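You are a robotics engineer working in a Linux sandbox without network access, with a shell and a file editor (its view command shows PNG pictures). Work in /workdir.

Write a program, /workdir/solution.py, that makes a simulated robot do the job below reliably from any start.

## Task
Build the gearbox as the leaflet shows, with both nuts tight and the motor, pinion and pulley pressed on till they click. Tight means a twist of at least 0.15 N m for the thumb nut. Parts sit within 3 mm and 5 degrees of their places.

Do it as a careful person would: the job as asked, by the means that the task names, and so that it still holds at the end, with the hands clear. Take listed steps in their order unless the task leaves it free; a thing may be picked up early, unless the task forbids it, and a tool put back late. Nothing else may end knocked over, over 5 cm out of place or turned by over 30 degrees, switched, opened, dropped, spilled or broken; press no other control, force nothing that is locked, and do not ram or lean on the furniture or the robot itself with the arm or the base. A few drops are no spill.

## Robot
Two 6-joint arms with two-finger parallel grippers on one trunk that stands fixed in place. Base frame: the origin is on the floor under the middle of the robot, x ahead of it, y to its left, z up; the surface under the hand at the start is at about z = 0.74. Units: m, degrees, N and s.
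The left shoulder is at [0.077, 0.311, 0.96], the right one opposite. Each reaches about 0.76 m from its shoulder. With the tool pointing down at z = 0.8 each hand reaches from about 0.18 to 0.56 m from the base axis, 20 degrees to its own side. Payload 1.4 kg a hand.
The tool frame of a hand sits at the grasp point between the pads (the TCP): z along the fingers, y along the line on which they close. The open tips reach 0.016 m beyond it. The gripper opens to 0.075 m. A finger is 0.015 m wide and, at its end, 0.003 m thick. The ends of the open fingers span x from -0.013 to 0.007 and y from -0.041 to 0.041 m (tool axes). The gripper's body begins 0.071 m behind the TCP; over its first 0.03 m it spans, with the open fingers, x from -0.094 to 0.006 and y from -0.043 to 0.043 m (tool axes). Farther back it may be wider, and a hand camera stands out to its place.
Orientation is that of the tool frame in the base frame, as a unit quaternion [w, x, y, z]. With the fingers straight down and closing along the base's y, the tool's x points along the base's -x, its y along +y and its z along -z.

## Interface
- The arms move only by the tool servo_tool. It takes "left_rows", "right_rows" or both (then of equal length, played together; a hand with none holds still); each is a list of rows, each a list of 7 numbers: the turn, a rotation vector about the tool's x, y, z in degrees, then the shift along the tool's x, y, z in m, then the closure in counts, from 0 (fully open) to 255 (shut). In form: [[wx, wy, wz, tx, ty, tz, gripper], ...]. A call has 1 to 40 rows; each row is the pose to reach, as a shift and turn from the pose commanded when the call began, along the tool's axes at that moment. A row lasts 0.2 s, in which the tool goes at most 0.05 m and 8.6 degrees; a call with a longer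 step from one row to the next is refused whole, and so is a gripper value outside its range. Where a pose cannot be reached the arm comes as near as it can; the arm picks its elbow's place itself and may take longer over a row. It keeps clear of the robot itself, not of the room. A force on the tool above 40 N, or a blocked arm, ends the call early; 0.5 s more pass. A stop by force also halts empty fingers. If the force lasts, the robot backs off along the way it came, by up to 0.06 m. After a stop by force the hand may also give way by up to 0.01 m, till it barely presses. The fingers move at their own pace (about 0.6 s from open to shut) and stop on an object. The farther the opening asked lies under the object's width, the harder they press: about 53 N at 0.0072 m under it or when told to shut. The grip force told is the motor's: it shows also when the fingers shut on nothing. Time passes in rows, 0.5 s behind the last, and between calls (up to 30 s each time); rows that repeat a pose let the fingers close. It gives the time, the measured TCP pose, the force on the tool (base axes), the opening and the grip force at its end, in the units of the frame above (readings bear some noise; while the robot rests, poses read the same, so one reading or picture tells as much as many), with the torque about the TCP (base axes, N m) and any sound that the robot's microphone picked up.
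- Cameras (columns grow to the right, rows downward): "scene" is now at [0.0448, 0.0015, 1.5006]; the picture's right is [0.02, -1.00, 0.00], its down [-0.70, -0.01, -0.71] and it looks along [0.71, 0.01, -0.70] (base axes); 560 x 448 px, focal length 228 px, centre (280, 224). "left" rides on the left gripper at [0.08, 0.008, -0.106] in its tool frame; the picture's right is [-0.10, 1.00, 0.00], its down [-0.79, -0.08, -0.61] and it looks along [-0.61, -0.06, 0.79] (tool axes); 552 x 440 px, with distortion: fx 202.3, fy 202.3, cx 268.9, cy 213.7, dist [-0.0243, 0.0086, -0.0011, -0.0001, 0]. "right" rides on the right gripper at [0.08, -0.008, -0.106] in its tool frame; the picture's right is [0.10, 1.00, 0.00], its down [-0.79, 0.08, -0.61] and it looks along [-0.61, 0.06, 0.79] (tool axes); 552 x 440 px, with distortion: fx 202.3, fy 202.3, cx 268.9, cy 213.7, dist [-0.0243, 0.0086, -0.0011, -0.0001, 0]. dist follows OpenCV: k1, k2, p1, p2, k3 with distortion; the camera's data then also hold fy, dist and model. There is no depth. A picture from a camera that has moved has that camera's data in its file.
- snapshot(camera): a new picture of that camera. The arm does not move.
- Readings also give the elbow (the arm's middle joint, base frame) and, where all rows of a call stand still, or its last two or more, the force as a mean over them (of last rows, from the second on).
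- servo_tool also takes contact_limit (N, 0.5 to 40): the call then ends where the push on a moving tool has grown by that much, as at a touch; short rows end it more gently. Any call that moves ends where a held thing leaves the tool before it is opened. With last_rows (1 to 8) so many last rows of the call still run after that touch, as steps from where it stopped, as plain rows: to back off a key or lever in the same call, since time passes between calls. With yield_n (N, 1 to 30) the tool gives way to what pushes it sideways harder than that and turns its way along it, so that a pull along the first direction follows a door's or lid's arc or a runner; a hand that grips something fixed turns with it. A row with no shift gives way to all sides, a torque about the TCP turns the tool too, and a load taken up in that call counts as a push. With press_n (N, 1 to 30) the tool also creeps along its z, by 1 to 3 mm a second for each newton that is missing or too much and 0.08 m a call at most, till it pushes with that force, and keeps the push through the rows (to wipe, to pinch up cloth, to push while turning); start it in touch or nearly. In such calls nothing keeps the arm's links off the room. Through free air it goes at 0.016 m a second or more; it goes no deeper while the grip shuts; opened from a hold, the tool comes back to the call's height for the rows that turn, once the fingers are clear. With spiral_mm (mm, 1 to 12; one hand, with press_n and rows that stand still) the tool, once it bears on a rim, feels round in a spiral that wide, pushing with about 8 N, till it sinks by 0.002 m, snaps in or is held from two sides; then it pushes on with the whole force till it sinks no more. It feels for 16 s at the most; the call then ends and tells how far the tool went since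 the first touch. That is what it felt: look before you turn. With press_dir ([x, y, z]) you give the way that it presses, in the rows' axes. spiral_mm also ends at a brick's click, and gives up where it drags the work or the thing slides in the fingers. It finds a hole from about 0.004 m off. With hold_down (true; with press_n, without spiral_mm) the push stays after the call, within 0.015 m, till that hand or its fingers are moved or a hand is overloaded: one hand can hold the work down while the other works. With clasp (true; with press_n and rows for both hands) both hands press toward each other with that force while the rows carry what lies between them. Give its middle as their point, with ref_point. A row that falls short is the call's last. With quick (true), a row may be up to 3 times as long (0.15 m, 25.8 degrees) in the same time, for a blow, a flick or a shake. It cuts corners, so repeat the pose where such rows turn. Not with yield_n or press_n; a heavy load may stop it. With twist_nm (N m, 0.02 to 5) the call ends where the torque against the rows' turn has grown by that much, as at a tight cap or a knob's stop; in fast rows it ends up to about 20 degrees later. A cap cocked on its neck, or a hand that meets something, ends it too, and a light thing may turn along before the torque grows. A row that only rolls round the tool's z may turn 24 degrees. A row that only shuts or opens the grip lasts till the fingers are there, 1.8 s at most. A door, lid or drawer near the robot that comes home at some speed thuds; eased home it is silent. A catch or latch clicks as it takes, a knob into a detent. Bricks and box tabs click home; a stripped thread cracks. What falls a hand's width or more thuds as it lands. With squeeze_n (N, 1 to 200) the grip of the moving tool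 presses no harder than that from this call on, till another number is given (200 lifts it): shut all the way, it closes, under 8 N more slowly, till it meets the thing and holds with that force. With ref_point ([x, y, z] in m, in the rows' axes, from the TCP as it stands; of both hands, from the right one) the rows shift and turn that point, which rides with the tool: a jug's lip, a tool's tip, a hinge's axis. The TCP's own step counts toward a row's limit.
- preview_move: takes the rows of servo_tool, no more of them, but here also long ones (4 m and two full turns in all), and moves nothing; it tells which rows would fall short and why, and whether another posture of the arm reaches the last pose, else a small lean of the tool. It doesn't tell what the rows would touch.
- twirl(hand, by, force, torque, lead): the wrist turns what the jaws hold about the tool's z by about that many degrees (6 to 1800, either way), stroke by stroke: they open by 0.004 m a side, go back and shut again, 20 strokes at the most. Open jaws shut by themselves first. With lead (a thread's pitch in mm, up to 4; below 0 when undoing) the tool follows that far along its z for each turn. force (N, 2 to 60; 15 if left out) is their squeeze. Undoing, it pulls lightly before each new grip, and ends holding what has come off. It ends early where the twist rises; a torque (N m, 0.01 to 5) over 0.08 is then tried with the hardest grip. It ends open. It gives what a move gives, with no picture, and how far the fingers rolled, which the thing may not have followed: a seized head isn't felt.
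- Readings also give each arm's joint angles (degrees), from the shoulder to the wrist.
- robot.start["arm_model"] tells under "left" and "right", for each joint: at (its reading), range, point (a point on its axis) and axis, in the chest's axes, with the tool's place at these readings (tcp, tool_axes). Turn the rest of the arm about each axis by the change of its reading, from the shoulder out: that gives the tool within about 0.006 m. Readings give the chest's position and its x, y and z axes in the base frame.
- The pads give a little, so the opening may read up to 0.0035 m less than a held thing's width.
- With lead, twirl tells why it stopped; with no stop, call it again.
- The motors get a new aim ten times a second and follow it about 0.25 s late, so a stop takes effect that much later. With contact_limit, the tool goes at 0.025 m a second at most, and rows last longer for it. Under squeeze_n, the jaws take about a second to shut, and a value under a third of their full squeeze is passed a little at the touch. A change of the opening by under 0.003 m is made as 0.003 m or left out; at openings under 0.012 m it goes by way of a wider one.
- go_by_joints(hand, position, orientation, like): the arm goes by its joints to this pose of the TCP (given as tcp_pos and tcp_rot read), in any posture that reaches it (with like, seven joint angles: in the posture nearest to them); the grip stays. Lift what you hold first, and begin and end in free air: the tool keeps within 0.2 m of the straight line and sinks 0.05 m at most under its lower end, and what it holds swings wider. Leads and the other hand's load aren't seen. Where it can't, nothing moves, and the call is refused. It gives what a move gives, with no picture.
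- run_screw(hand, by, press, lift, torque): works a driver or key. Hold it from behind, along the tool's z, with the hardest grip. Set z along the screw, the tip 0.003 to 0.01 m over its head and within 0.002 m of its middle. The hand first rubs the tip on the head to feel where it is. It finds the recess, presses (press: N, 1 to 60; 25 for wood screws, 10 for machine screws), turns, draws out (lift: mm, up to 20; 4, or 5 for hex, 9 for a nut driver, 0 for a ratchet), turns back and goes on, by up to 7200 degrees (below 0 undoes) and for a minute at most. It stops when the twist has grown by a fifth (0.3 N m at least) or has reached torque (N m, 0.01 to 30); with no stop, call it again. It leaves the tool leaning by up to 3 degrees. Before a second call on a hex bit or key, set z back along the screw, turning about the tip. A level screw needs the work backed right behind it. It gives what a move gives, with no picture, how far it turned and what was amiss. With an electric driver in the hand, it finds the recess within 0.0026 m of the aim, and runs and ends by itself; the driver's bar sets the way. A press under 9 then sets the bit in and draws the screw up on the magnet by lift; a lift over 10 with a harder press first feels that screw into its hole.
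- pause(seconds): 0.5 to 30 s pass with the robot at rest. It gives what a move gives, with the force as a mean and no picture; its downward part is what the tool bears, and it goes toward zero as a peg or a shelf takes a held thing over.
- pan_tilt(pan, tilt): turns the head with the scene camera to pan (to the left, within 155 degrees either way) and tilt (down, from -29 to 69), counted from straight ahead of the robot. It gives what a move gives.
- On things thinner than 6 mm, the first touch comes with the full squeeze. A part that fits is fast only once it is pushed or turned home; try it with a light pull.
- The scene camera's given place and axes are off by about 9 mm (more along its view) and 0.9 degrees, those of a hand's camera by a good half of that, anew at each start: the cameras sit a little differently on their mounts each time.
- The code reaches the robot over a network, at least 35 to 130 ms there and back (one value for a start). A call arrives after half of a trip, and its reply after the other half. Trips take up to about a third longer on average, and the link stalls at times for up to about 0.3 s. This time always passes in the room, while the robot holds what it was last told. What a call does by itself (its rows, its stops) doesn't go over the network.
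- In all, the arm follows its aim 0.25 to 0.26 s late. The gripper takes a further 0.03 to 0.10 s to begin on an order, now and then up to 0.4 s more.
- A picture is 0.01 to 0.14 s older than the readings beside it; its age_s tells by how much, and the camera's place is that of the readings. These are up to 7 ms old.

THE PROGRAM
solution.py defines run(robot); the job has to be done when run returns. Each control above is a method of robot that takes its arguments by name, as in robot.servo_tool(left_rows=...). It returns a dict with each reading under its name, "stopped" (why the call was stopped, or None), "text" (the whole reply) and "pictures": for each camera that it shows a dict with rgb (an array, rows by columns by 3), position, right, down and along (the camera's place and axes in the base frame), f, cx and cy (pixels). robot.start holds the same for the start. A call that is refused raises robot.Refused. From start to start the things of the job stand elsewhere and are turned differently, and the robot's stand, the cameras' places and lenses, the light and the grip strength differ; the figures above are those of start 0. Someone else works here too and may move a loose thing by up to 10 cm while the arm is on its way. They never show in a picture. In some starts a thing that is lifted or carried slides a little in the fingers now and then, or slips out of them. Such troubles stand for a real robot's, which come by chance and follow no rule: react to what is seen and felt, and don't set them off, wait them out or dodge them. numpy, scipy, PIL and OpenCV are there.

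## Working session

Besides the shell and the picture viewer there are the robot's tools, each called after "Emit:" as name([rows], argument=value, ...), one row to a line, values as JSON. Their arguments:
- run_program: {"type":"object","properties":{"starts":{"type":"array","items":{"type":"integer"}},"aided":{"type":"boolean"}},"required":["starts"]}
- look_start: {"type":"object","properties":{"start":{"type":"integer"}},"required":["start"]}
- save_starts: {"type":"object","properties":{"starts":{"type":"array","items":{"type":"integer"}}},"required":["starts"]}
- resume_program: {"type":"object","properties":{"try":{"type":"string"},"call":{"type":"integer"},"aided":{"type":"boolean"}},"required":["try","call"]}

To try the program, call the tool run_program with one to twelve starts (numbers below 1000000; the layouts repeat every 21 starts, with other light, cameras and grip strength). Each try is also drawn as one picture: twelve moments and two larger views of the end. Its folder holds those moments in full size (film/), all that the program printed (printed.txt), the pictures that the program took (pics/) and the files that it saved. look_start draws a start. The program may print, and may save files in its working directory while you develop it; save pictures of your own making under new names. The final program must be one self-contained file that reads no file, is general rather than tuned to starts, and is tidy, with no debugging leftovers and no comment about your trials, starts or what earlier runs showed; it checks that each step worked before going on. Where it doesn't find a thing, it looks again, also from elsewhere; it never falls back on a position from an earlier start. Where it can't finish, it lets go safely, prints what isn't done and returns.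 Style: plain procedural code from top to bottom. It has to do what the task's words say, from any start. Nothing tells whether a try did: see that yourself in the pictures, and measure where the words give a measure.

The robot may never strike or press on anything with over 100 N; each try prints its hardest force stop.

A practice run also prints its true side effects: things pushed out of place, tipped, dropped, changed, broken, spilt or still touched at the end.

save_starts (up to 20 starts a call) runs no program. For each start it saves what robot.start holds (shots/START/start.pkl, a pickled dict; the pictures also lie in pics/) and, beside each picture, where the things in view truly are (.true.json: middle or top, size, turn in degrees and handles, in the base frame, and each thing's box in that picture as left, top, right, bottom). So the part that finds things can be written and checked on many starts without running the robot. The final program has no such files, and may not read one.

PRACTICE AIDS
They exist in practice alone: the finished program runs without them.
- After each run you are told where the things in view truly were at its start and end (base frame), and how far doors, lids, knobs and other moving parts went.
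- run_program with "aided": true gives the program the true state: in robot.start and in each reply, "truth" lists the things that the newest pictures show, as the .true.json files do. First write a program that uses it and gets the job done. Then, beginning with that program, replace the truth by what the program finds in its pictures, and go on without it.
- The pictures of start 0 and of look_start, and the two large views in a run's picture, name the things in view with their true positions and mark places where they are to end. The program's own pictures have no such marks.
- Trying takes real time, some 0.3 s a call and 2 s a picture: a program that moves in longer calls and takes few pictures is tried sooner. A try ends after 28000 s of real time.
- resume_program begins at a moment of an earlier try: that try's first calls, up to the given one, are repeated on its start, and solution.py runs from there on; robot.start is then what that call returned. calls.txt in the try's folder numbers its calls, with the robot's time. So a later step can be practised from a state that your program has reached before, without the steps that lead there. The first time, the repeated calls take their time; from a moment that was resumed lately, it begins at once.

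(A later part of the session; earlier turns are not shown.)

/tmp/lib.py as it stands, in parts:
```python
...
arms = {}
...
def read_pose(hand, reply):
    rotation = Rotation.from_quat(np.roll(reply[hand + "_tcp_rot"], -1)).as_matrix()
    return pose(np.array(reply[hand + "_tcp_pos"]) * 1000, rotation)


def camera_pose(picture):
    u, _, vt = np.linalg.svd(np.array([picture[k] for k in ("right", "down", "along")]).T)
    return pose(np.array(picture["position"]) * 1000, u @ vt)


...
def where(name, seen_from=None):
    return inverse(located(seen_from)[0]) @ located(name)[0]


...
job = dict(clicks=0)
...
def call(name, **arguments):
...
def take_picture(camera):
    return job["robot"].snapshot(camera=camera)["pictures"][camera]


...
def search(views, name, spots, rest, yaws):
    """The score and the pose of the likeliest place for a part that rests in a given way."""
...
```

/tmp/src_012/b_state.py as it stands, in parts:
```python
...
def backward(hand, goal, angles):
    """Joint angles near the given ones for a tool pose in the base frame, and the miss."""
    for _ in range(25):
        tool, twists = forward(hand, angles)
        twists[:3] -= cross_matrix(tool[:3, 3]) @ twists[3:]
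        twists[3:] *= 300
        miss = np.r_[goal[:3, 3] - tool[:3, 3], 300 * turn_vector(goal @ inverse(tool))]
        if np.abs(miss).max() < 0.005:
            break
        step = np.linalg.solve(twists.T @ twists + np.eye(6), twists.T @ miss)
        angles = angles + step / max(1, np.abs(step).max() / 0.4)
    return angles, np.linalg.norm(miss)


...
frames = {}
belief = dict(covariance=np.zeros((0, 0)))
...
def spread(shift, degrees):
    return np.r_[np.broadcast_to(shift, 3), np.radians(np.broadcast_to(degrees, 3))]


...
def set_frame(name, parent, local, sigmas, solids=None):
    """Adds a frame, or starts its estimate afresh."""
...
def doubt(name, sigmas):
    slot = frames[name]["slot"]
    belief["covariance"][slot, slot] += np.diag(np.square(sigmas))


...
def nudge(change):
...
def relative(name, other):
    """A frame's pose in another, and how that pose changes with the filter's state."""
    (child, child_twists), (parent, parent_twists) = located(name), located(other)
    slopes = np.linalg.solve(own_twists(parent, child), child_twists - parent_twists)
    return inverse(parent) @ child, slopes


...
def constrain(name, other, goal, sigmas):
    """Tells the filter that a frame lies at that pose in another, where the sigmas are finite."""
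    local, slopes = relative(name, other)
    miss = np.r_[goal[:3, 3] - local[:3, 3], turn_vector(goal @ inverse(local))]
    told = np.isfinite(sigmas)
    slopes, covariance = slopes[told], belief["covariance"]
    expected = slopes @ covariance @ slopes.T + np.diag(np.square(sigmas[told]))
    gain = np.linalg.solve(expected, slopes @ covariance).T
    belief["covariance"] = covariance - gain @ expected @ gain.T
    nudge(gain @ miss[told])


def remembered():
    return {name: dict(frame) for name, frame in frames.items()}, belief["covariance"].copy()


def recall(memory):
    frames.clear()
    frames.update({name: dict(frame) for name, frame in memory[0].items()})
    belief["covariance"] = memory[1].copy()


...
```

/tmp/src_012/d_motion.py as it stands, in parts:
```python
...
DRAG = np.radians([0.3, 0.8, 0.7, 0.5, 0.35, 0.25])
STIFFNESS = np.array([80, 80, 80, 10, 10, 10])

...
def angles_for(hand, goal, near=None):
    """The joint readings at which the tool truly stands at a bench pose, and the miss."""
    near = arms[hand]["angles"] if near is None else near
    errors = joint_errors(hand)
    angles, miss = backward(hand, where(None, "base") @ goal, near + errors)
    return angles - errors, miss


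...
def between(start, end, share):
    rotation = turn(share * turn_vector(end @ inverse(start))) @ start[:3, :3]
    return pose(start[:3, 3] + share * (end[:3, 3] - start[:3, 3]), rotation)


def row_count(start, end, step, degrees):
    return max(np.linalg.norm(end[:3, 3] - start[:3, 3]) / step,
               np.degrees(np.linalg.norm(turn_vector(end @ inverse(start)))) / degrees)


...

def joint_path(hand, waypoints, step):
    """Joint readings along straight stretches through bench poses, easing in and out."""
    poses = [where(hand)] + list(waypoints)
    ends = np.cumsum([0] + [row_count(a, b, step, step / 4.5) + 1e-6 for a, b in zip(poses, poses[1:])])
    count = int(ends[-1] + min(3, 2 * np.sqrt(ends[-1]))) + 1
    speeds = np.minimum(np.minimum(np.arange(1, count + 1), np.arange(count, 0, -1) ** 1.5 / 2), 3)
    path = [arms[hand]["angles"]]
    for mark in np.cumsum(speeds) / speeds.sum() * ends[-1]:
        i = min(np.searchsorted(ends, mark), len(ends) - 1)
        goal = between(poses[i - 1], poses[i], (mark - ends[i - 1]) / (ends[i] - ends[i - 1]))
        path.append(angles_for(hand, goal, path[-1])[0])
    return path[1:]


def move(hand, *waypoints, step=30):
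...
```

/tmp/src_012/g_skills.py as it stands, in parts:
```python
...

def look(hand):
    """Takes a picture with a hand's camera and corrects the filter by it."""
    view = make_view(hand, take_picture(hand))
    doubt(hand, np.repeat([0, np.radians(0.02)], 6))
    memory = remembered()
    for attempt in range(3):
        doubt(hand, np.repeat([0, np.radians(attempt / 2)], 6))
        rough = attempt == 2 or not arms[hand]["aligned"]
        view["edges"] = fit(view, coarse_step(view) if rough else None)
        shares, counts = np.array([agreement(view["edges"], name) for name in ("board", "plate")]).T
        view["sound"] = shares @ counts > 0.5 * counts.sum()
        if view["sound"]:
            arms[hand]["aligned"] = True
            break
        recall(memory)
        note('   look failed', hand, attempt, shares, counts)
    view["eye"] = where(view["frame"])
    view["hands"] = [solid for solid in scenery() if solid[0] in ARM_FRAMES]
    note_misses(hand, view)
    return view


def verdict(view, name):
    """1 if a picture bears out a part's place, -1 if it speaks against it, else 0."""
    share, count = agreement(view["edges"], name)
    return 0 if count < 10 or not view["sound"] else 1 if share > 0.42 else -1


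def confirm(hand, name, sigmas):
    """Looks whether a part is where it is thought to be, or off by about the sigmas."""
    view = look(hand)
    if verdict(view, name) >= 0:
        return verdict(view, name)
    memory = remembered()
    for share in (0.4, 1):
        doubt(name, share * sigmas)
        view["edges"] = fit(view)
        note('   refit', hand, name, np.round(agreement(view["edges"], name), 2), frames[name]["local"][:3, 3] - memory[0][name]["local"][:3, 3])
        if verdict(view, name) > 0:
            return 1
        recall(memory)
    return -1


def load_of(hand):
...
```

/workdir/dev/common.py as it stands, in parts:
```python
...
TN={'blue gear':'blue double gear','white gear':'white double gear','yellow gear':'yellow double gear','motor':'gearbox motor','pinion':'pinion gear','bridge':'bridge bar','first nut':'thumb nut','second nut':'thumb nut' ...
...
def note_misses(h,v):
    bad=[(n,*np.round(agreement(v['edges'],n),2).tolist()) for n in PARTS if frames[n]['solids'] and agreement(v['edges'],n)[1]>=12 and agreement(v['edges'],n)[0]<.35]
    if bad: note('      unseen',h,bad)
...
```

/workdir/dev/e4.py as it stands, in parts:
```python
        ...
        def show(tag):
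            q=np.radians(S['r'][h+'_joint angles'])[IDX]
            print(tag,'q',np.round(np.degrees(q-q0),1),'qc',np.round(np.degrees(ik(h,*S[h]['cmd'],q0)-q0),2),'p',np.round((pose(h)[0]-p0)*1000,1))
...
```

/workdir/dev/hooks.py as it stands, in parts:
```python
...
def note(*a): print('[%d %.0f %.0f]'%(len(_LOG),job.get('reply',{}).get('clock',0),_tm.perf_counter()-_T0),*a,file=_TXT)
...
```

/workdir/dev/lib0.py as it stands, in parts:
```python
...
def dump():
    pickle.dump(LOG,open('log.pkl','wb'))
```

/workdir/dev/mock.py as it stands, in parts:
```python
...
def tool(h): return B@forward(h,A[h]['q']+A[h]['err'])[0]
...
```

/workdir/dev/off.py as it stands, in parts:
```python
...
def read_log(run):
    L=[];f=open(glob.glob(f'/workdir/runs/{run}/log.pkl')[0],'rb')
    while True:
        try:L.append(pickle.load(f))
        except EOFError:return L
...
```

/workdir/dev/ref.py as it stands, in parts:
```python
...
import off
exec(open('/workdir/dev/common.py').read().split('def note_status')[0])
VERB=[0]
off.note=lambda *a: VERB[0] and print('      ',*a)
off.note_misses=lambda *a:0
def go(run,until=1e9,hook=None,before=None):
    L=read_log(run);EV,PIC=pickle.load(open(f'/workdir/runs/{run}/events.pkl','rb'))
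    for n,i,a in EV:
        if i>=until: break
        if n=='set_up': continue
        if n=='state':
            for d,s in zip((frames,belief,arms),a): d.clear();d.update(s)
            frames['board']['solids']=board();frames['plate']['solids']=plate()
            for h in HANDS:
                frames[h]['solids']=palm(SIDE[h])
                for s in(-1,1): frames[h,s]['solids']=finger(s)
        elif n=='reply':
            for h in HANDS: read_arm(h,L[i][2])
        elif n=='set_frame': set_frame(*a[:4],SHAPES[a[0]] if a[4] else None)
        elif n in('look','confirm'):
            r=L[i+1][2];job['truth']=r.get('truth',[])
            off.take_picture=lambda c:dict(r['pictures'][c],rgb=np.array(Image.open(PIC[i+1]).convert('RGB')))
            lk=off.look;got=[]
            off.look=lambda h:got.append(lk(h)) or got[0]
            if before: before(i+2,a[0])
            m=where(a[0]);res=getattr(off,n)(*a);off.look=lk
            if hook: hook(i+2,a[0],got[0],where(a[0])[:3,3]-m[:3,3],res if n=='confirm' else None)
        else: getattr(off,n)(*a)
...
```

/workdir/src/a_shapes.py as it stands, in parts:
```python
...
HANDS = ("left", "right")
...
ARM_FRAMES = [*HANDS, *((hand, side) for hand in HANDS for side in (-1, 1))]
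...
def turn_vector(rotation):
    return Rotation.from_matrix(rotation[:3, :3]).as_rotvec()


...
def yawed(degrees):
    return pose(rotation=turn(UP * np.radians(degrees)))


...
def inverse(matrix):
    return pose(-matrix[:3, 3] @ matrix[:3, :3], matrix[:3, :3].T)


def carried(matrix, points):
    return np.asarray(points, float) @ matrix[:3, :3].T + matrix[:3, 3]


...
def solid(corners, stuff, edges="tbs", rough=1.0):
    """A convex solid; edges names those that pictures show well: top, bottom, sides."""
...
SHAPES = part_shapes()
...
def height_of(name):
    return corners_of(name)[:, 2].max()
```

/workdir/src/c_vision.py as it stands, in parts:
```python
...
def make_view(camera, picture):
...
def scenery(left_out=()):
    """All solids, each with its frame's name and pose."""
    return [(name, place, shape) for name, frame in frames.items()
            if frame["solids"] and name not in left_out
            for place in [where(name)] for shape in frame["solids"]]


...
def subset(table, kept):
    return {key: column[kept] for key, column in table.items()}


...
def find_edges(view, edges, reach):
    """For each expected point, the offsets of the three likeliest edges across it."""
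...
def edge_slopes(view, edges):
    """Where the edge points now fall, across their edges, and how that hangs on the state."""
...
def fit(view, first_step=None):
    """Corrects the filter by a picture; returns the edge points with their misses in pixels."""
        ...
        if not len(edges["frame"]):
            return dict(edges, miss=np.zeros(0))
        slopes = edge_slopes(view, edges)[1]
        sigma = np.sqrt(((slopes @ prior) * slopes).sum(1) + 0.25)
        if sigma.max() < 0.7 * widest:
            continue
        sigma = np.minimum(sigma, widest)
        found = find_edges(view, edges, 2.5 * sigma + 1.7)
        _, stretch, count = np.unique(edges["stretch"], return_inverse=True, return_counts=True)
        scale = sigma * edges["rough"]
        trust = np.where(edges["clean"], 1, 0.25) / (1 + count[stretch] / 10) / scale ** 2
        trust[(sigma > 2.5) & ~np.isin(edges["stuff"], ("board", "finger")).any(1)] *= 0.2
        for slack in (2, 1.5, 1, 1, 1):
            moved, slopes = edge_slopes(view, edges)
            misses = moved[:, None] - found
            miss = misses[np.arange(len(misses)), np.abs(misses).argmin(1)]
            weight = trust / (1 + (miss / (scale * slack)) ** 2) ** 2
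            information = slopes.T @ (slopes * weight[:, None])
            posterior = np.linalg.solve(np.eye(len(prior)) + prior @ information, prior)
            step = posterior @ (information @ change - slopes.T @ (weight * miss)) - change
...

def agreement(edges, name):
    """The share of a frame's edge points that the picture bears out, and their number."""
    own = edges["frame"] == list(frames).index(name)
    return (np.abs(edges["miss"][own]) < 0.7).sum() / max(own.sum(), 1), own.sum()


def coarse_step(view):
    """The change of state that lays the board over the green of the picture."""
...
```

View /tmp/a.png

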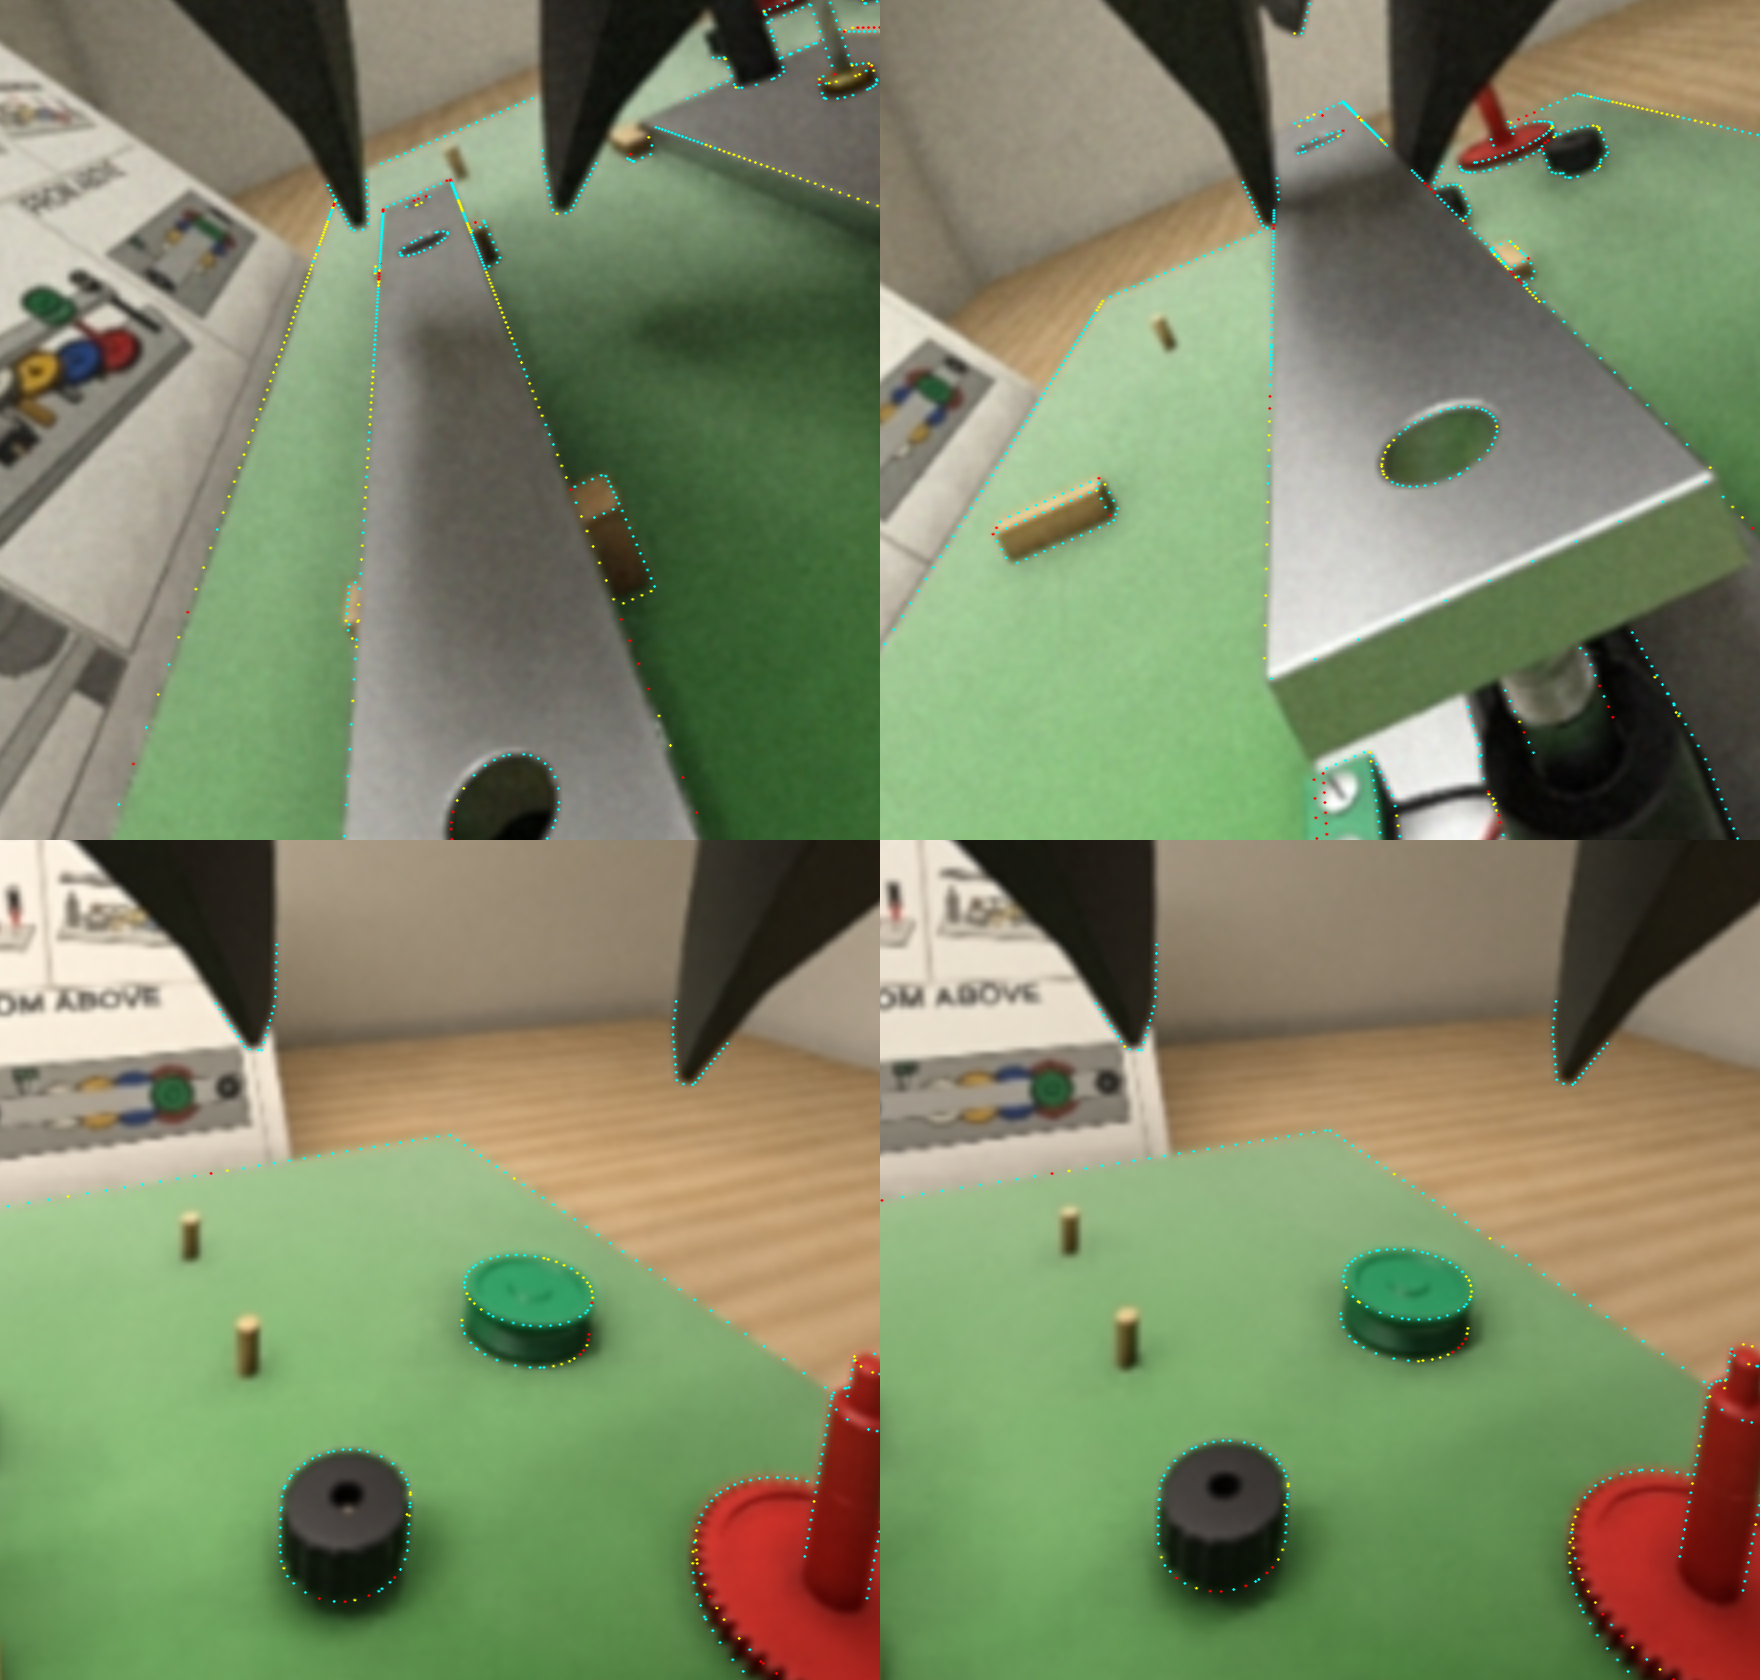

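```bash
cd /workdir; python3 - <<'E'
import re
def sub(f,a,b,n=1):
    s=open(f).read();assert s.count(a)>=1,(f,a);open(f,'w').write(s.replace(a,b) if n==0 else s.replace(a,b,n))
def func(f,name,new):
    s=open(f).read();m=re.search(r'^def %s\(.*?(?=^\S|\Z)'%name,s[:],re.S|re.M) 
    i=s.index('def %s('%name);m=re.search(r'\n\n\n(?=\S)',s[i:]);j=i+m.start() if m else len(s.rstrip())
    open(f,'w').write(s[:i]+new.strip('\n')+s[j:])
open('dev/ed.py','w').write('''import re
def sub(f,a,b,n=1):
    f='/workdir/src/'+f if '/' not in f else f
    s=open(f).read();assert s.count(a)>=1,(f,a);open(f,'w').write(s.replace(a,b) if n==0 else s.replace(a,b,n))
def func(f,name,new):
    f='/workdir/src/'+f if '/' not in f else f
    s=open(f).read();i=s.index('def %s('%name);m=re.search(r'\\n\\n\\n(?=\\S)',s[i:]);j=i+m.start() if m else len(s.rstrip())
    new=new.strip('\\n')
    open(f,'w').write(s[:i]+new+s[j:] if new else s[:i].rstrip('\\n')+s[j:])
''')
E
python3 - <<'E'
import sys;sys.path.insert(0,'/workdir/dev')
from ed import *
func('d_motion.py','joint_path','''
def joint_path(hand, waypoints, step):
    """Joint readings along straight stretches through bench poses, easing in and out."""
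    path, start = [arms[hand]["angles"]] * 4, where(hand)
    for goal in waypoints:
        count = int(row_count(start, goal, step, step / 4.5)) + 1
        for number in range(count):
            angles = angles_for(hand, between(start, goal, (number + 1) / count), path[-1])[0]
            pieces = int(np.abs((angles - path[-1]) / FASTEST).max()) + 1
            path += list(np.linspace(path[-1], angles, pieces + 1)[1:])
        start = goal
    path += path[-1:] * 4
    return [np.average(path[i:i + 5], 0, (1, 2, 3, 2, 1)) for i in range(len(path) - 4)]
''')
sub('d_motion.py','STIFFNESS = ','FASTEST = np.radians([7, 7, 8, 12, 12, 12])\nSTIFFNESS = ')
E
grep -n "slip\|twist\|nut" runs/012_start7/dev.txt | head -5; grep -n "turned" runs/012_start7/dev.txt | tail -8; grep -n "turned" runs/012_start8/dev.txt | tail -8;grep -n "turned" runs/012_start6/dev.txt | tail -5
```

```text
9:[15 18 54] search first nut [ -36. -170.    0.] -0.0 0.5729878073730649
11:[15 18 57] search second nut [ -96. -170.    0.] -0.0 0.5315763596049601
143:[194 361 1817]    turned 13 sq 14 head -34.8 [0.02 0.17 0.64] F [-9.1, -7.1, -1.1] M [0.15, -0.09, 0.11] lead [ 0.28  0.51 -0.37  0.47  0.54  0.33] gap 23.0 12.3
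147:[199 373 1891]    turned 14 sq 14 head -34.9 [0.06 0.45 0.1 ] F [-8.7, -7.9, -1.8] M [0.09, -0.06, 0.09] lead [ 0.18  0.57 -0.57  0.66  0.34  0.23] gap 22.7 10.7
151:[204 385 1954]    turned 15 sq 14 head -34.6 [ 0.14 -0.07  0.25] F [-8.2, -5.2, -0.3] M [-0.01, 0.04, 0.06] lead [ 0.4   0.87 -0.98  0.99  0.86  0.62] gap 22.5 9.1
156:[210 397 2038]    turned 16 sq 14 head -34.4 [-0.33  0.03 -0.67] F [-5.4, -4.9, -0.3] M [0.0, 0.06, 0.04] lead [ 0.17  1.25 -1.81  1.56  0.55  0.7 ] gap 22.3 16.1
160:[215 409 2127]    turned 17 sq 14 head -34.7 [-0.66  0.79 -1.29] F [-0.6, -1.7, -1.1] M [0.07, 0.01, 0.11] lead [ 0.23  0.46 -0.39  0.44  0.69  0.38] gap 22.5 10.2
164:[220 420 2212]    turned 18 sq 25 head -33.8 [-1.78  1.44 -1.64] F [-8.1, -6.6, -1.2] M [0.03, -0.01, 0.19] lead [ 0.17  0.9  -1.2   1.09  0.96  1.24] gap 22.4 21.1
168:[225 432 2308]    turned 19 sq 53 head -31.1 [-3.23  2.05  0.35] F [2.5, 0.2, 0.6] M [0.03, -0.04, 0.84] lead [ 0.04  0.71 -0.32  0.5   1.32  4.15] gap 22.5 53.6
172:[230 443 2398]    turned 20 sq 53 head -32.5 [-6.16  2.88 -0.15] F [-3.0, -2.5, -0.1] M [-0.04, 0.17, 0.28] lead [-0.13  1.19 -1.3   0.5   1.28  2.38] gap 21.4 46.1
150:[188 376 1894]    turned 14 sq 14 head -34.7 [-0.84  0.79  0.99] F [-2.4, -2.0, 0.5] M [-0.03, 0.05, 0.07] lead [ 0.22  0.93 -1.14  0.96  0.36  0.59] gap 22.7 15.3
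154:[193 389 1982]    turned 15 sq 14 head -34.9 [-0.5   0.71  0.21] F [-3.7, -3.6, -0.6] M [0.0, 0.0, 0.04] lead [ 0.22  0.66 -0.73  0.68  0.29  0.32] gap 22.6 10.7
159:[199 402 2081]    turned 16 sq 14 head -35.0 [-0.54  0.52 -1.11] F [-9.6, -5.9, -0.7] M [-0.01, -0.01, 0.1] lead [ 0.27  0.59 -0.54  0.47  0.59  0.27] gap 22.4 10.5
163:[204 415 2184]    turned 17 sq 14 head -34.5 [-3.89  2.53 -1.64] F [-9.5, -6.4, -0.6] M [0.05, 0.03, 0.12] lead [ 0.17  0.52 -0.48  0.06  1.17  0.51] gap 22.6 10.2
167:[209 428 2282]    turned 18 sq 14 head -34.6 [-0.71  0.38 -1.39] F [-10.4, -7.9, 0.5] M [0.13, -0.09, 0.15] lead [ 0.25  0.88 -1.35  1.24  0.35  0.69] gap 22.6 11.8
```

```bash
cd /workdir/dev; cat > z1.py <<'E'
from off import *
for run in ['012_start0','012_start2','012_start6','012_start4']:
    L=read_log(run);st=L[0][2]
    mount={h:inverse(read_pose(h,st))@camera_pose(st['pictures'][h]) for h in HANDS};last=st;out=[]
    for i,(n,k,r,_) in enumerate(L):
        if n=='snapshot' and k['camera'] in HANDS:
            h=k['camera'];T=camera_pose(r['pictures'][h])@inverse(mount[h]);d=T[:3,3]-read_pose(h,last)[:3,3]
            out.append((np.linalg.norm(d),i,r.get('clock'),last['clock'],r['pictures'][h].get('age_s')));keys=list(r)
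        elif n!='snapshot': last=r
    print(run,keys,np.round(sorted(out)[::-1][:4],2).tolist(),np.median([o[0] for o in out]))
E
python3 z1.py
```

```text
Traceback (most recent call last):
  File "/workdir/dev/z1.py", line 10, in <module>
    print(run,keys,np.round(sorted(out)[::-1][:4],2).tolist(),np.median([o[0] for o in out]))
                   ~~~~~~~~^^^^^^^^^^^^^^^^^^^^^^^^^
TypeError: unsupported operand type(s) for *: 'NoneType' and 'float'
```

```bash
cd /workdir/dev; sed -i 's/np.round(sorted(out)\[::-1\]\[:4\],2).tolist()/[(round(o[0],1),*o[1:]) for o in sorted(out,key=lambda o:-o[0])[:4]]/' z1.py; python3 z1.py
```

```text
012_start0 ['stopped', 'text', 'taken', 'truth', 'pictures', 'wall'] [(np.float64(4.4), 74, None, 125.5, 0.036), (np.float64(1.9), 128, None, 197.8, 0.041), (np.float64(1.8), 84, None, 140.7, 0.046), (np.float64(1.7), 97, None, 158.7, 0.031)] 1.0370254927751847
012_start2 ['stopped', 'text', 'taken', 'truth', 'pictures', 'wall'] [(np.float64(1.9), 133, None, 232.8, 0.052), (np.float64(1.8), 35, None, 70.3, 0.047), (np.float64(1.8), 70, None, 128.3, 0.028), (np.float64(1.8), 92, None, 165.5, 0.034)] 0.9703447267981791
012_start6 ['stopped', 'text', 'taken', 'truth', 'pictures', 'wall'] [(np.float64(5.0), 74, None, 130.0, 0.046), (np.float64(1.1), 158, None, 299.1, 0.042), (np.float64(1.1), 189, None, 377.6, 0.047), (np.float64(1.0), 163, None, 312.1, 0.042)] 0.6226800741225961
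012_start4 ['stopped', 'text', 'taken', 'truth', 'pictures', 'wall'] [(np.float64(2.3), 191, None, 297.5, 0.117), (np.float64(2.1), 118, None, 184.6, 0.126), (np.float64(1.8), 175, None, 273.5, 0.118), (np.float64(1.8), 158, None, 247.1, 0.104)] 0.9699753412924103
```

```bash
cd /workdir/dev; cat > z1.py <<'E'
from off import *
for run in ['012_start0','012_start6','012_start4']:
    L=read_log(run);st=L[0][2];last=st;out={h:[] for h in HANDS}
    mount={h:inverse(read_pose(h,st))@camera_pose(st['pictures'][h]) for h in HANDS}
    for i,(n,k,r,_) in enumerate(L):
        if n=='snapshot' and k['camera'] in HANDS:
            h=k['camera'];T=inverse(read_pose(h,last))@camera_pose(r['pictures'][h])@inverse(mount[h]);out[h].append(np.r_[T[:3,3],np.degrees(turn_vector(T))])
        elif n!='snapshot': last=r
    for h in HANDS: print(run,h,np.mean(out[h],0),np.std(out[h],0),np.median(np.abs(out[h]-np.median(out[h],0)),0))
print(last['left_tcp_pos'],last['left_tcp_rot'],{k:v for k,v in r.get('pictures',{}).items()})
print([x[2] for x in L if x[0]=='snapshot'][5]['pictures'],[x[2] for x in L if x[0]=='snapshot'][5]['taken'])
E
python3 z1.py
```

```text
012_start0 left [ 0.91 -0.12 -0.01  0.05 -0.04 -0.09] [0.16 0.18 0.23 0.04 0.05 0.05] [0.07 0.16 0.14 0.02 0.03 0.03]
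012_start0 right [-0.99  0.24 -0.49  0.1   0.03 -0.03] [0.67 0.46 0.32 0.1  0.07 0.05] [0.27 0.12 0.17 0.03 0.04 0.02]
012_start6 left [ 0.18  0.16 -0.14  0.1   0.05 -0.08] [0.2  0.18 0.16 0.05 0.05 0.04] [0.13 0.14 0.1  0.04 0.04 0.03]
012_start6 right [ 0.04 -0.31 -0.41 -0.03  0.03  0.06] [0.66 0.47 0.32 0.09 0.05 0.06] [0.27 0.15 0.17 0.04 0.03 0.03]
012_start4 left [ 1.01  0.25  0.21 -0.05  0.12  0.05] [0.38 0.36 0.21 0.07 0.07 0.05] [0.27 0.27 0.11 0.04 0.04 0.02]
012_start4 right [-0.07 -0.17 -0.68 -0.02  0.05 -0.01] [0.26 0.58 0.32 0.1  0.04 0.06] [0.18 0.4  0.23 0.06 0.02 0.05]
[0.4902, 0.117, 0.8376] [0.353, -0.14, 0.924, 0.038] {'right': {'position': array([ 0.43, -0.1 ,  0.9 ]), 'right': array([-0.59,  0.81, -0.06]), 'down': array([0.22, 0.24, 0.95]), 'along': array([ 0.78,  0.54, -0.32]), 'f': 202.3, 'cx': 268.9, 'cy': 213.7, 'fy': 202.3, 'dist': array([-0.02,  0.01, -0.  , -0.  ,  0.  ]), 'model': 'radial', 'age_s': 0.119}}
{'right': {'position': array([ 0.45, -0.15,  0.85]), 'right': array([-0.68,  0.72, -0.08]), 'down': array([0.07, 0.18, 0.98]), 'along': array([ 0.73,  0.67, -0.17]), 'f': 202.3, 'cx': 268.9, 'cy': 213.7, 'fy': 202.3, 'dist': array([-0.02,  0.01, -0.  , -0.  ,  0.  ]), 'model': 'radial', 'age_s': 0.113}} 
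```

```bash
cd /workdir; python3 - <<'E'
import sys;sys.path.insert(0,'/workdir/dev')
from ed import *
func('c_vision.py','agreement','''
def weights_of(edges):
    """Points along one stretch of an edge share their errors, and so count for less."""
    _, stretch, count = np.unique(edges["stretch"], return_inverse=True, return_counts=True)
    return 1 / (1 + count[stretch] / 10)


def edges_of(edges, *names):
    return subset(edges, np.isin(edges["frame"], [list(frames).index(name) for name in names]))


def agreement(edges, *names):
    """The share of some frames' edge points that the picture bears out, and their number."""
    own = edges_of(edges, *names)
    weights = weights_of(own)
    return weights @ (np.abs(own["miss"]) < 0.7) / max(weights.sum(), 1e-6), len(weights)


def likeliest_step(view, name, sigmas):
    """Of many changes of a part's pose, the one under which most of its edges show."""
    edges, slot = edges_of(view["edges"], name), frames[name]["slot"]
    draws = np.random.default_rng(0).normal(size=(3000, 6)) * np.linspace(0, 1.3, 3000)[:, None]
    moved, slopes = edge_slopes(view, edges)
    moved = moved + (draws * sigmas) @ slopes[:, slot].T
    found = find_edges(view, edges, np.minimum(2.5 * moved.std(0) + 3, 40))
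    shown = 1 / (1 + np.square(moved[..., None] - found).min(2) / (1.5 * edges["rough"]) ** 2)
    support = np.average(shown, 1, weights_of(edges)) - 0.01 * np.square(draws[:, sigmas > 0]).sum(1)
    step = np.zeros(len(belief["covariance"]))
    step[slot] = draws[support.argmax()] * sigmas
    return step
''')
sub('c_vision.py','''        _, stretch, count = np.unique(edges["stretch"], return_inverse=True, return_counts=True)
        scale = sigma * edges["rough"]
        trust = np.where(edges["clean"], 1, 0.25) / (1 + count[stretch] / 10) / scale ** 2
''','''        scale = sigma * edges["rough"]
        trust = np.where(edges["clean"], 1, 0.25) * weights_of(edges) / scale ** 2
''')
func('g_skills.py','look','''
def look(hand):
    """Takes a picture with a hand's camera and corrects the filter by it.

    A picture that does not fit, as when the arm still sways, is taken again under more doubt."""
    for degrees in (0.02, 0.02, 0.5, 1):
        view, memory = make_view(hand, take_picture(hand)), remembered()
        doubt(hand, np.repeat([0, np.radians(degrees)], 6))
        before, slopes = relative(hand, None)
        expected = slopes @ belief["covariance"] @ slopes.T + np.diag(spread(0.3, 0.05) ** 2)
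        view["edges"] = fit(view, None if arms[hand]["aligned"] and degrees < 1 else coarse_step(view))
        change = difference(where(hand), before)
        view["sound"] = (agreement(view["edges"], "board", "plate")[0] > 0.5
                         and change @ np.linalg.solve(expected, change) < 4.5 ** 2)
        if view["sound"]:
            arms[hand]["aligned"] = True
            break
        note('   look failed', hand, degrees, agreement(view["edges"], "board", "plate"), change[:3], np.sqrt(change @ np.linalg.solve(expected, change)))
        recall(memory)
        call("pause", seconds=0.5)
    view["eye"] = where(view["frame"])
    view["hands"] = [solid for solid in scenery() if solid[0] in ARM_FRAMES]
    note_misses(hand, view)
    return view
''')
func('g_skills.py','confirm','''
def confirm(hand, name, sigmas):
    """Looks whether a part is where it is thought to be, or off by about the sigmas."""
    view = look(hand)
    share, memory = agreement(view["edges"], name)[0], remembered()
    if verdict(view, name) == 0 or share > 0.75:
        return verdict(view, name)
    nudge(likeliest_step(view, name, sigmas))
    doubt(name, sigmas / 4)
    edges = fit(view)
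    note('   refit', hand, name, '%.2f' % share, np.round(agreement(edges, name), 2), frames[name]["local"][:3, 3] - memory[0][name]["local"][:3, 3])
    if agreement(edges, name)[0] > max(0.55, share + 0.2):
        return 1
    recall(memory)
    return verdict(view, name)
''')
sub('a_shapes.py','''def carried(''','''def difference(place, other):
    return np.r_[place[:3, 3] - other[:3, 3], turn_vector(place @ inverse(other))]


def carried(''')
sub('b_state.py','''    miss = np.r_[goal[:3, 3] - local[:3, 3], turn_vector(goal @ inverse(local))]
''','''    miss = difference(goal, local)
''')
sub('a_shapes.py','''np.r_[goal[:3, 3] - tool[:3, 3], 300 * turn_vector(goal @ inverse(tool))]''','''difference(goal, tool) * np.repeat([1, 300], 3)''')
sub('/workdir/dev/ref.py','off.note_misses=','off.call=lambda *a,**k:0\noff.note_misses=')
sub('/workdir/dev/ref.py',"elif n=='set_frame': set_frame(*a[:4],SHAPES[a[0]] if a[4] else None)","elif n=='set_frame': set_frame(a[0],a[1],a[2]@yawed(90*(a[0]=='motor' and run<'013')),a[3],SHAPES[a[0]] if a[4] else None)")
E
cd dev; cat > z2.py <<'E'
# confirm on recorded data, with and without an added error
from ref import *
import off
def terr(name):
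    c=carried(where(name),(0,0,height_of(name)/2))
    ts=[np.array(t['centre'])*1000-(550,25,765) for t in job.get('truth',[]) if t['name']==TN.get(name,name)]
    return min((c-t for t in ts),key=np.linalg.norm) if ts else np.full(3,np.nan)
rng=np.random.default_rng(1)
for run in sys.argv[1:]:
    out=[];cf=off.confirm;looks=[];idx=[0]
    def conf(h,name,sig):
        if name=='motor': return cf(h,name,sig)
        m0=remembered();res=cf(h,name,sig);m1=remembered();good=where(name);e1=terr(name)
        recall(m0);st=np.zeros(len(belief['covariance']));st[frames[name]['slot']]=rng.normal(size=6)*sig*.8;nudge(st)
        e0=where(name)[:3,3]-good[:3,3];r2=cf(h,name,sig);e2=where(name)[:3,3]-good[:3,3]
        out.append((run[9:],idx[0],h,name,frames[name]['parent'],res,e1,r2,e0,e2));recall(m1);return res
    off.confirm=conf
    def hook(i,h,v,moved,res):
        looks.append((i,v['sound'],agreement(v['edges'],'board','plate')[0]))
    go(run,hook=hook,before=lambda i,h:idx.__setitem__(0,i));off.confirm=cf
    pickle.dump((out,looks),open(f'/tmp/z2_{run}.pkl','wb'))
    print(run,len(out),'unsound',[l for l in looks if not l[1]],np.percentile([l[2] for l in looks],[0,5,50]))
E
export OMP_NUM_THREADS=1; (time python3 z2.py 012_start{0,1,3,4,6,9}) > /tmp/o1 2>&1 & python3 z2.py 012_start{2,5,7,8,10,11} > /tmp/o2 2>&1; wait; cat /tmp/o1 /tmp/o2
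```

```text
Traceback (most recent call last):
  File "/workdir/dev/z2.py", line 20, in <module>
    go(run,hook=hook,before=lambda i,h:idx.__setitem__(0,i));off.confirm=cf
    ~~^^^^^^^^^^^^^^^^^^^^^^^^^^^^^^^^^^^^^^^^^^^^^^^^^^^^^^
  File "/workdir/dev/ref.py", line 29, in go
    m=where(a[0]);res=getattr(off,n)(*a);off.look=lk
                      ~~~~~~~~~~~~~~^^^^
  File "/workdir/dev/ref.py", line 27, in <lambda>
    off.look=lambda h:got.append(lk(h)) or got[0]
                                 ~~^^^
  File "/tmp/lib.py", line 1165, in look
    call("pause", seconds=0.5)
    ~~~~^^^^^^^^^^^^^^^^^^^^^^
  File "/tmp/lib.py", line 735, in call
    reply = getattr(job["robot"], name)(**arguments)
                    ~~~^^^^^^^^^
KeyError: 'robot'

real	0m1.635s
user	0m1.500s
sys	0m0.095s
Traceback (most recent call last):
  File "/workdir/dev/z2.py", line 20, in <module>
    go(run,hook=hook,before=lambda i,h:idx.__setitem__(0,i));off.confirm=cf
    ~~^^^^^^^^^^^^^^^^^^^^^^^^^^^^^^^^^^^^^^^^^^^^^^^^^^^^^^
  File "/workdir/dev/ref.py", line 29, in go
    m=where(a[0]);res=getattr(off,n)(*a);off.look=lk
                      ~~~~~~~~~~~~~~^^^^
  File "/workdir/dev/z2.py", line 13, in conf
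    m0=remembered();res=cf(h,name,sig);m1=remembered();good=where(name);e1=terr(name)
                        ~~^^^^^^^^^^^^
  File "/tmp/lib.py", line 1180, in confirm
    view = look(hand)
  File "/workdir/dev/ref.py", line 27, in <lambda>
    off.look=lambda h:got.append(lk(h)) or got[0]
                                 ~~^^^
  File "/tmp/lib.py", line 1165, in look
    call("pause", seconds=0.5)
    ~~~~^^^^^^^^^^^^^^^^^^^^^^
  File "/tmp/lib.py", line 735, in call
    reply = getattr(job["robot"], name)(**arguments)
                    ~~~^^^^^^^^^
KeyError: 'robot'Traceback (most recent call last):
  File "<stdin>", line 89, in <module>
  File "/workdir/dev/ed.py", line 4, in sub
    s=open(f).read();assert s.count(a)>=1,(f,a);open(f,'w').write(s.replace(a,b) if n==0 else s.replace(a,b,n))
                            ^^^^^^^^^^^^^
AssertionError: ('/workdir/src/a_shapes.py', 'np.r_[goal[:3, 3] - tool[:3, 3], 300 * turn_vector(goal @ inverse(tool))]')
```

```bash
cd /workdir; python3 - <<'E'
import sys;sys.path.insert(0,'/workdir/dev')
from ed import *
sub('b_state.py','''np.r_[goal[:3, 3] - tool[:3, 3], 300 * turn_vector(goal @ inverse(tool))]''','''difference(goal, tool) * np.repeat([1, 300], 3)''')
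sub('/workdir/dev/ref.py','off.note_misses=','off.call=lambda *a,**k:0\noff.note_misses=')
sub('/workdir/dev/ref.py','or got[0]','or got[-1]')
sub('/workdir/dev/ref.py',"elif n=='set_frame': set_frame(*a[:4],SHAPES[a[0]] if a[4] else None)","elif n=='set_frame': set_frame(a[0],a[1],a[2]@yawed(90*(a[0]=='motor' and run<'013')),a[3],SHAPES[a[0]] if a[4] else None)")
E
cd dev; export OMP_NUM_THREADS=1; (time python3 z2.py 012_start{0,1,3,4,6,9}) > /tmp/o1 2>&1 & python3 z2.py 012_start{2,5,7,8,10,11} > /tmp/o2 2>&1; wait; cat /tmp/o1 /tmp/o2
```

```text
012_start0 56 unsound [(15, np.False_, np.float64(0.42188212914960554)), (65, np.False_, np.float64(0.24854925795821728)), (67, np.False_, np.float64(0.27301691879629575)), (73, np.False_, np.float64(0.22255002148200612)), (75, np.False_, np.float64(0.2750734630869039))] [0.22 0.32 0.82]
012_start1 35 unsound [] [0.59 0.66 0.75]
012_start3 22 unsound [] [0.67 0.75 0.81]
012_start4 64 unsound [] [0.66 0.7  0.79]
012_start6 31 unsound [] [0.62 0.73 0.83]
012_start9 24 unsound [] [0.71 0.73 0.82]

real	4m57.444s
user	4m53.943s
sys	0m0.637s
012_start2 56 unsound [(86, np.False_, np.float64(0.08490472329595955)), (87, np.False_, np.float64(0.4646741403620096)), (89, np.False_, np.float64(0.0990642629684981)), (90, np.False_, np.float64(0.4658351447368103)), (93, np.False_, np.float64(0.09949561316883047)), (94, np.False_, np.float64(0.4407562163581961)), (100, np.False_, np.float64(0.07378021261243421)), (101, np.False_, np.float64(0.4975452472397614)), (103, np.False_, np.float64(0.0990618866087527)), (104, np.False_, np.float64(0.489001842007912)), (107, np.False_, np.float64(0.09876589737747803)), (108, np.False_, np.float64(0.4871733555111123)), (114, np.False_, np.float64(0.08108625204489976)), (115, np.False_, np.float64(0.4621045697729303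)), (117, np.False_, np.float64(0.10166283630474433)), (120, np.False_, np.float64(0.49476826095758064)), (121, np.False_, np.float64(0.09111204985124455)), (123, np.False_, np.float64(0.10425121571665856)), (125, np.False_, np.float64(0.11242907318784588)), (131, np.False_, np.float64(0.10363590482627993)), (134, np.False_, np.float64(0.09964539513448417)), (138, np.False_, np.float64(0.09707037240912034)), (144, np.False_, np.float64(0.09015356819480459)), (147, np.False_, np.float64(0.08525746826252634)), (151, np.False_, np.float64(0.12357197669434722)), (158, np.False_, np.float64(0.11163746851887685)), (161, np.False_, np.float64(0.0917947348247636)), (164, np.False_, np.float64(0.4762210572870853)), (165, np.False_, np.float64(0.090008150623233))] [0.07 0.09 0.52]
012_start5 15 unsound [] [0.69 0.72 0.82]
012_start7 21 unsound [] [0.69 0.73 0.81]
012_start8 35 unsound [] [0.64 0.72 0.8 ]
012_start10 0 unsound [] [0.58 0.71 0.8 ]
012_start11 64 unsound [] [0.71 0.72 0.81]
```

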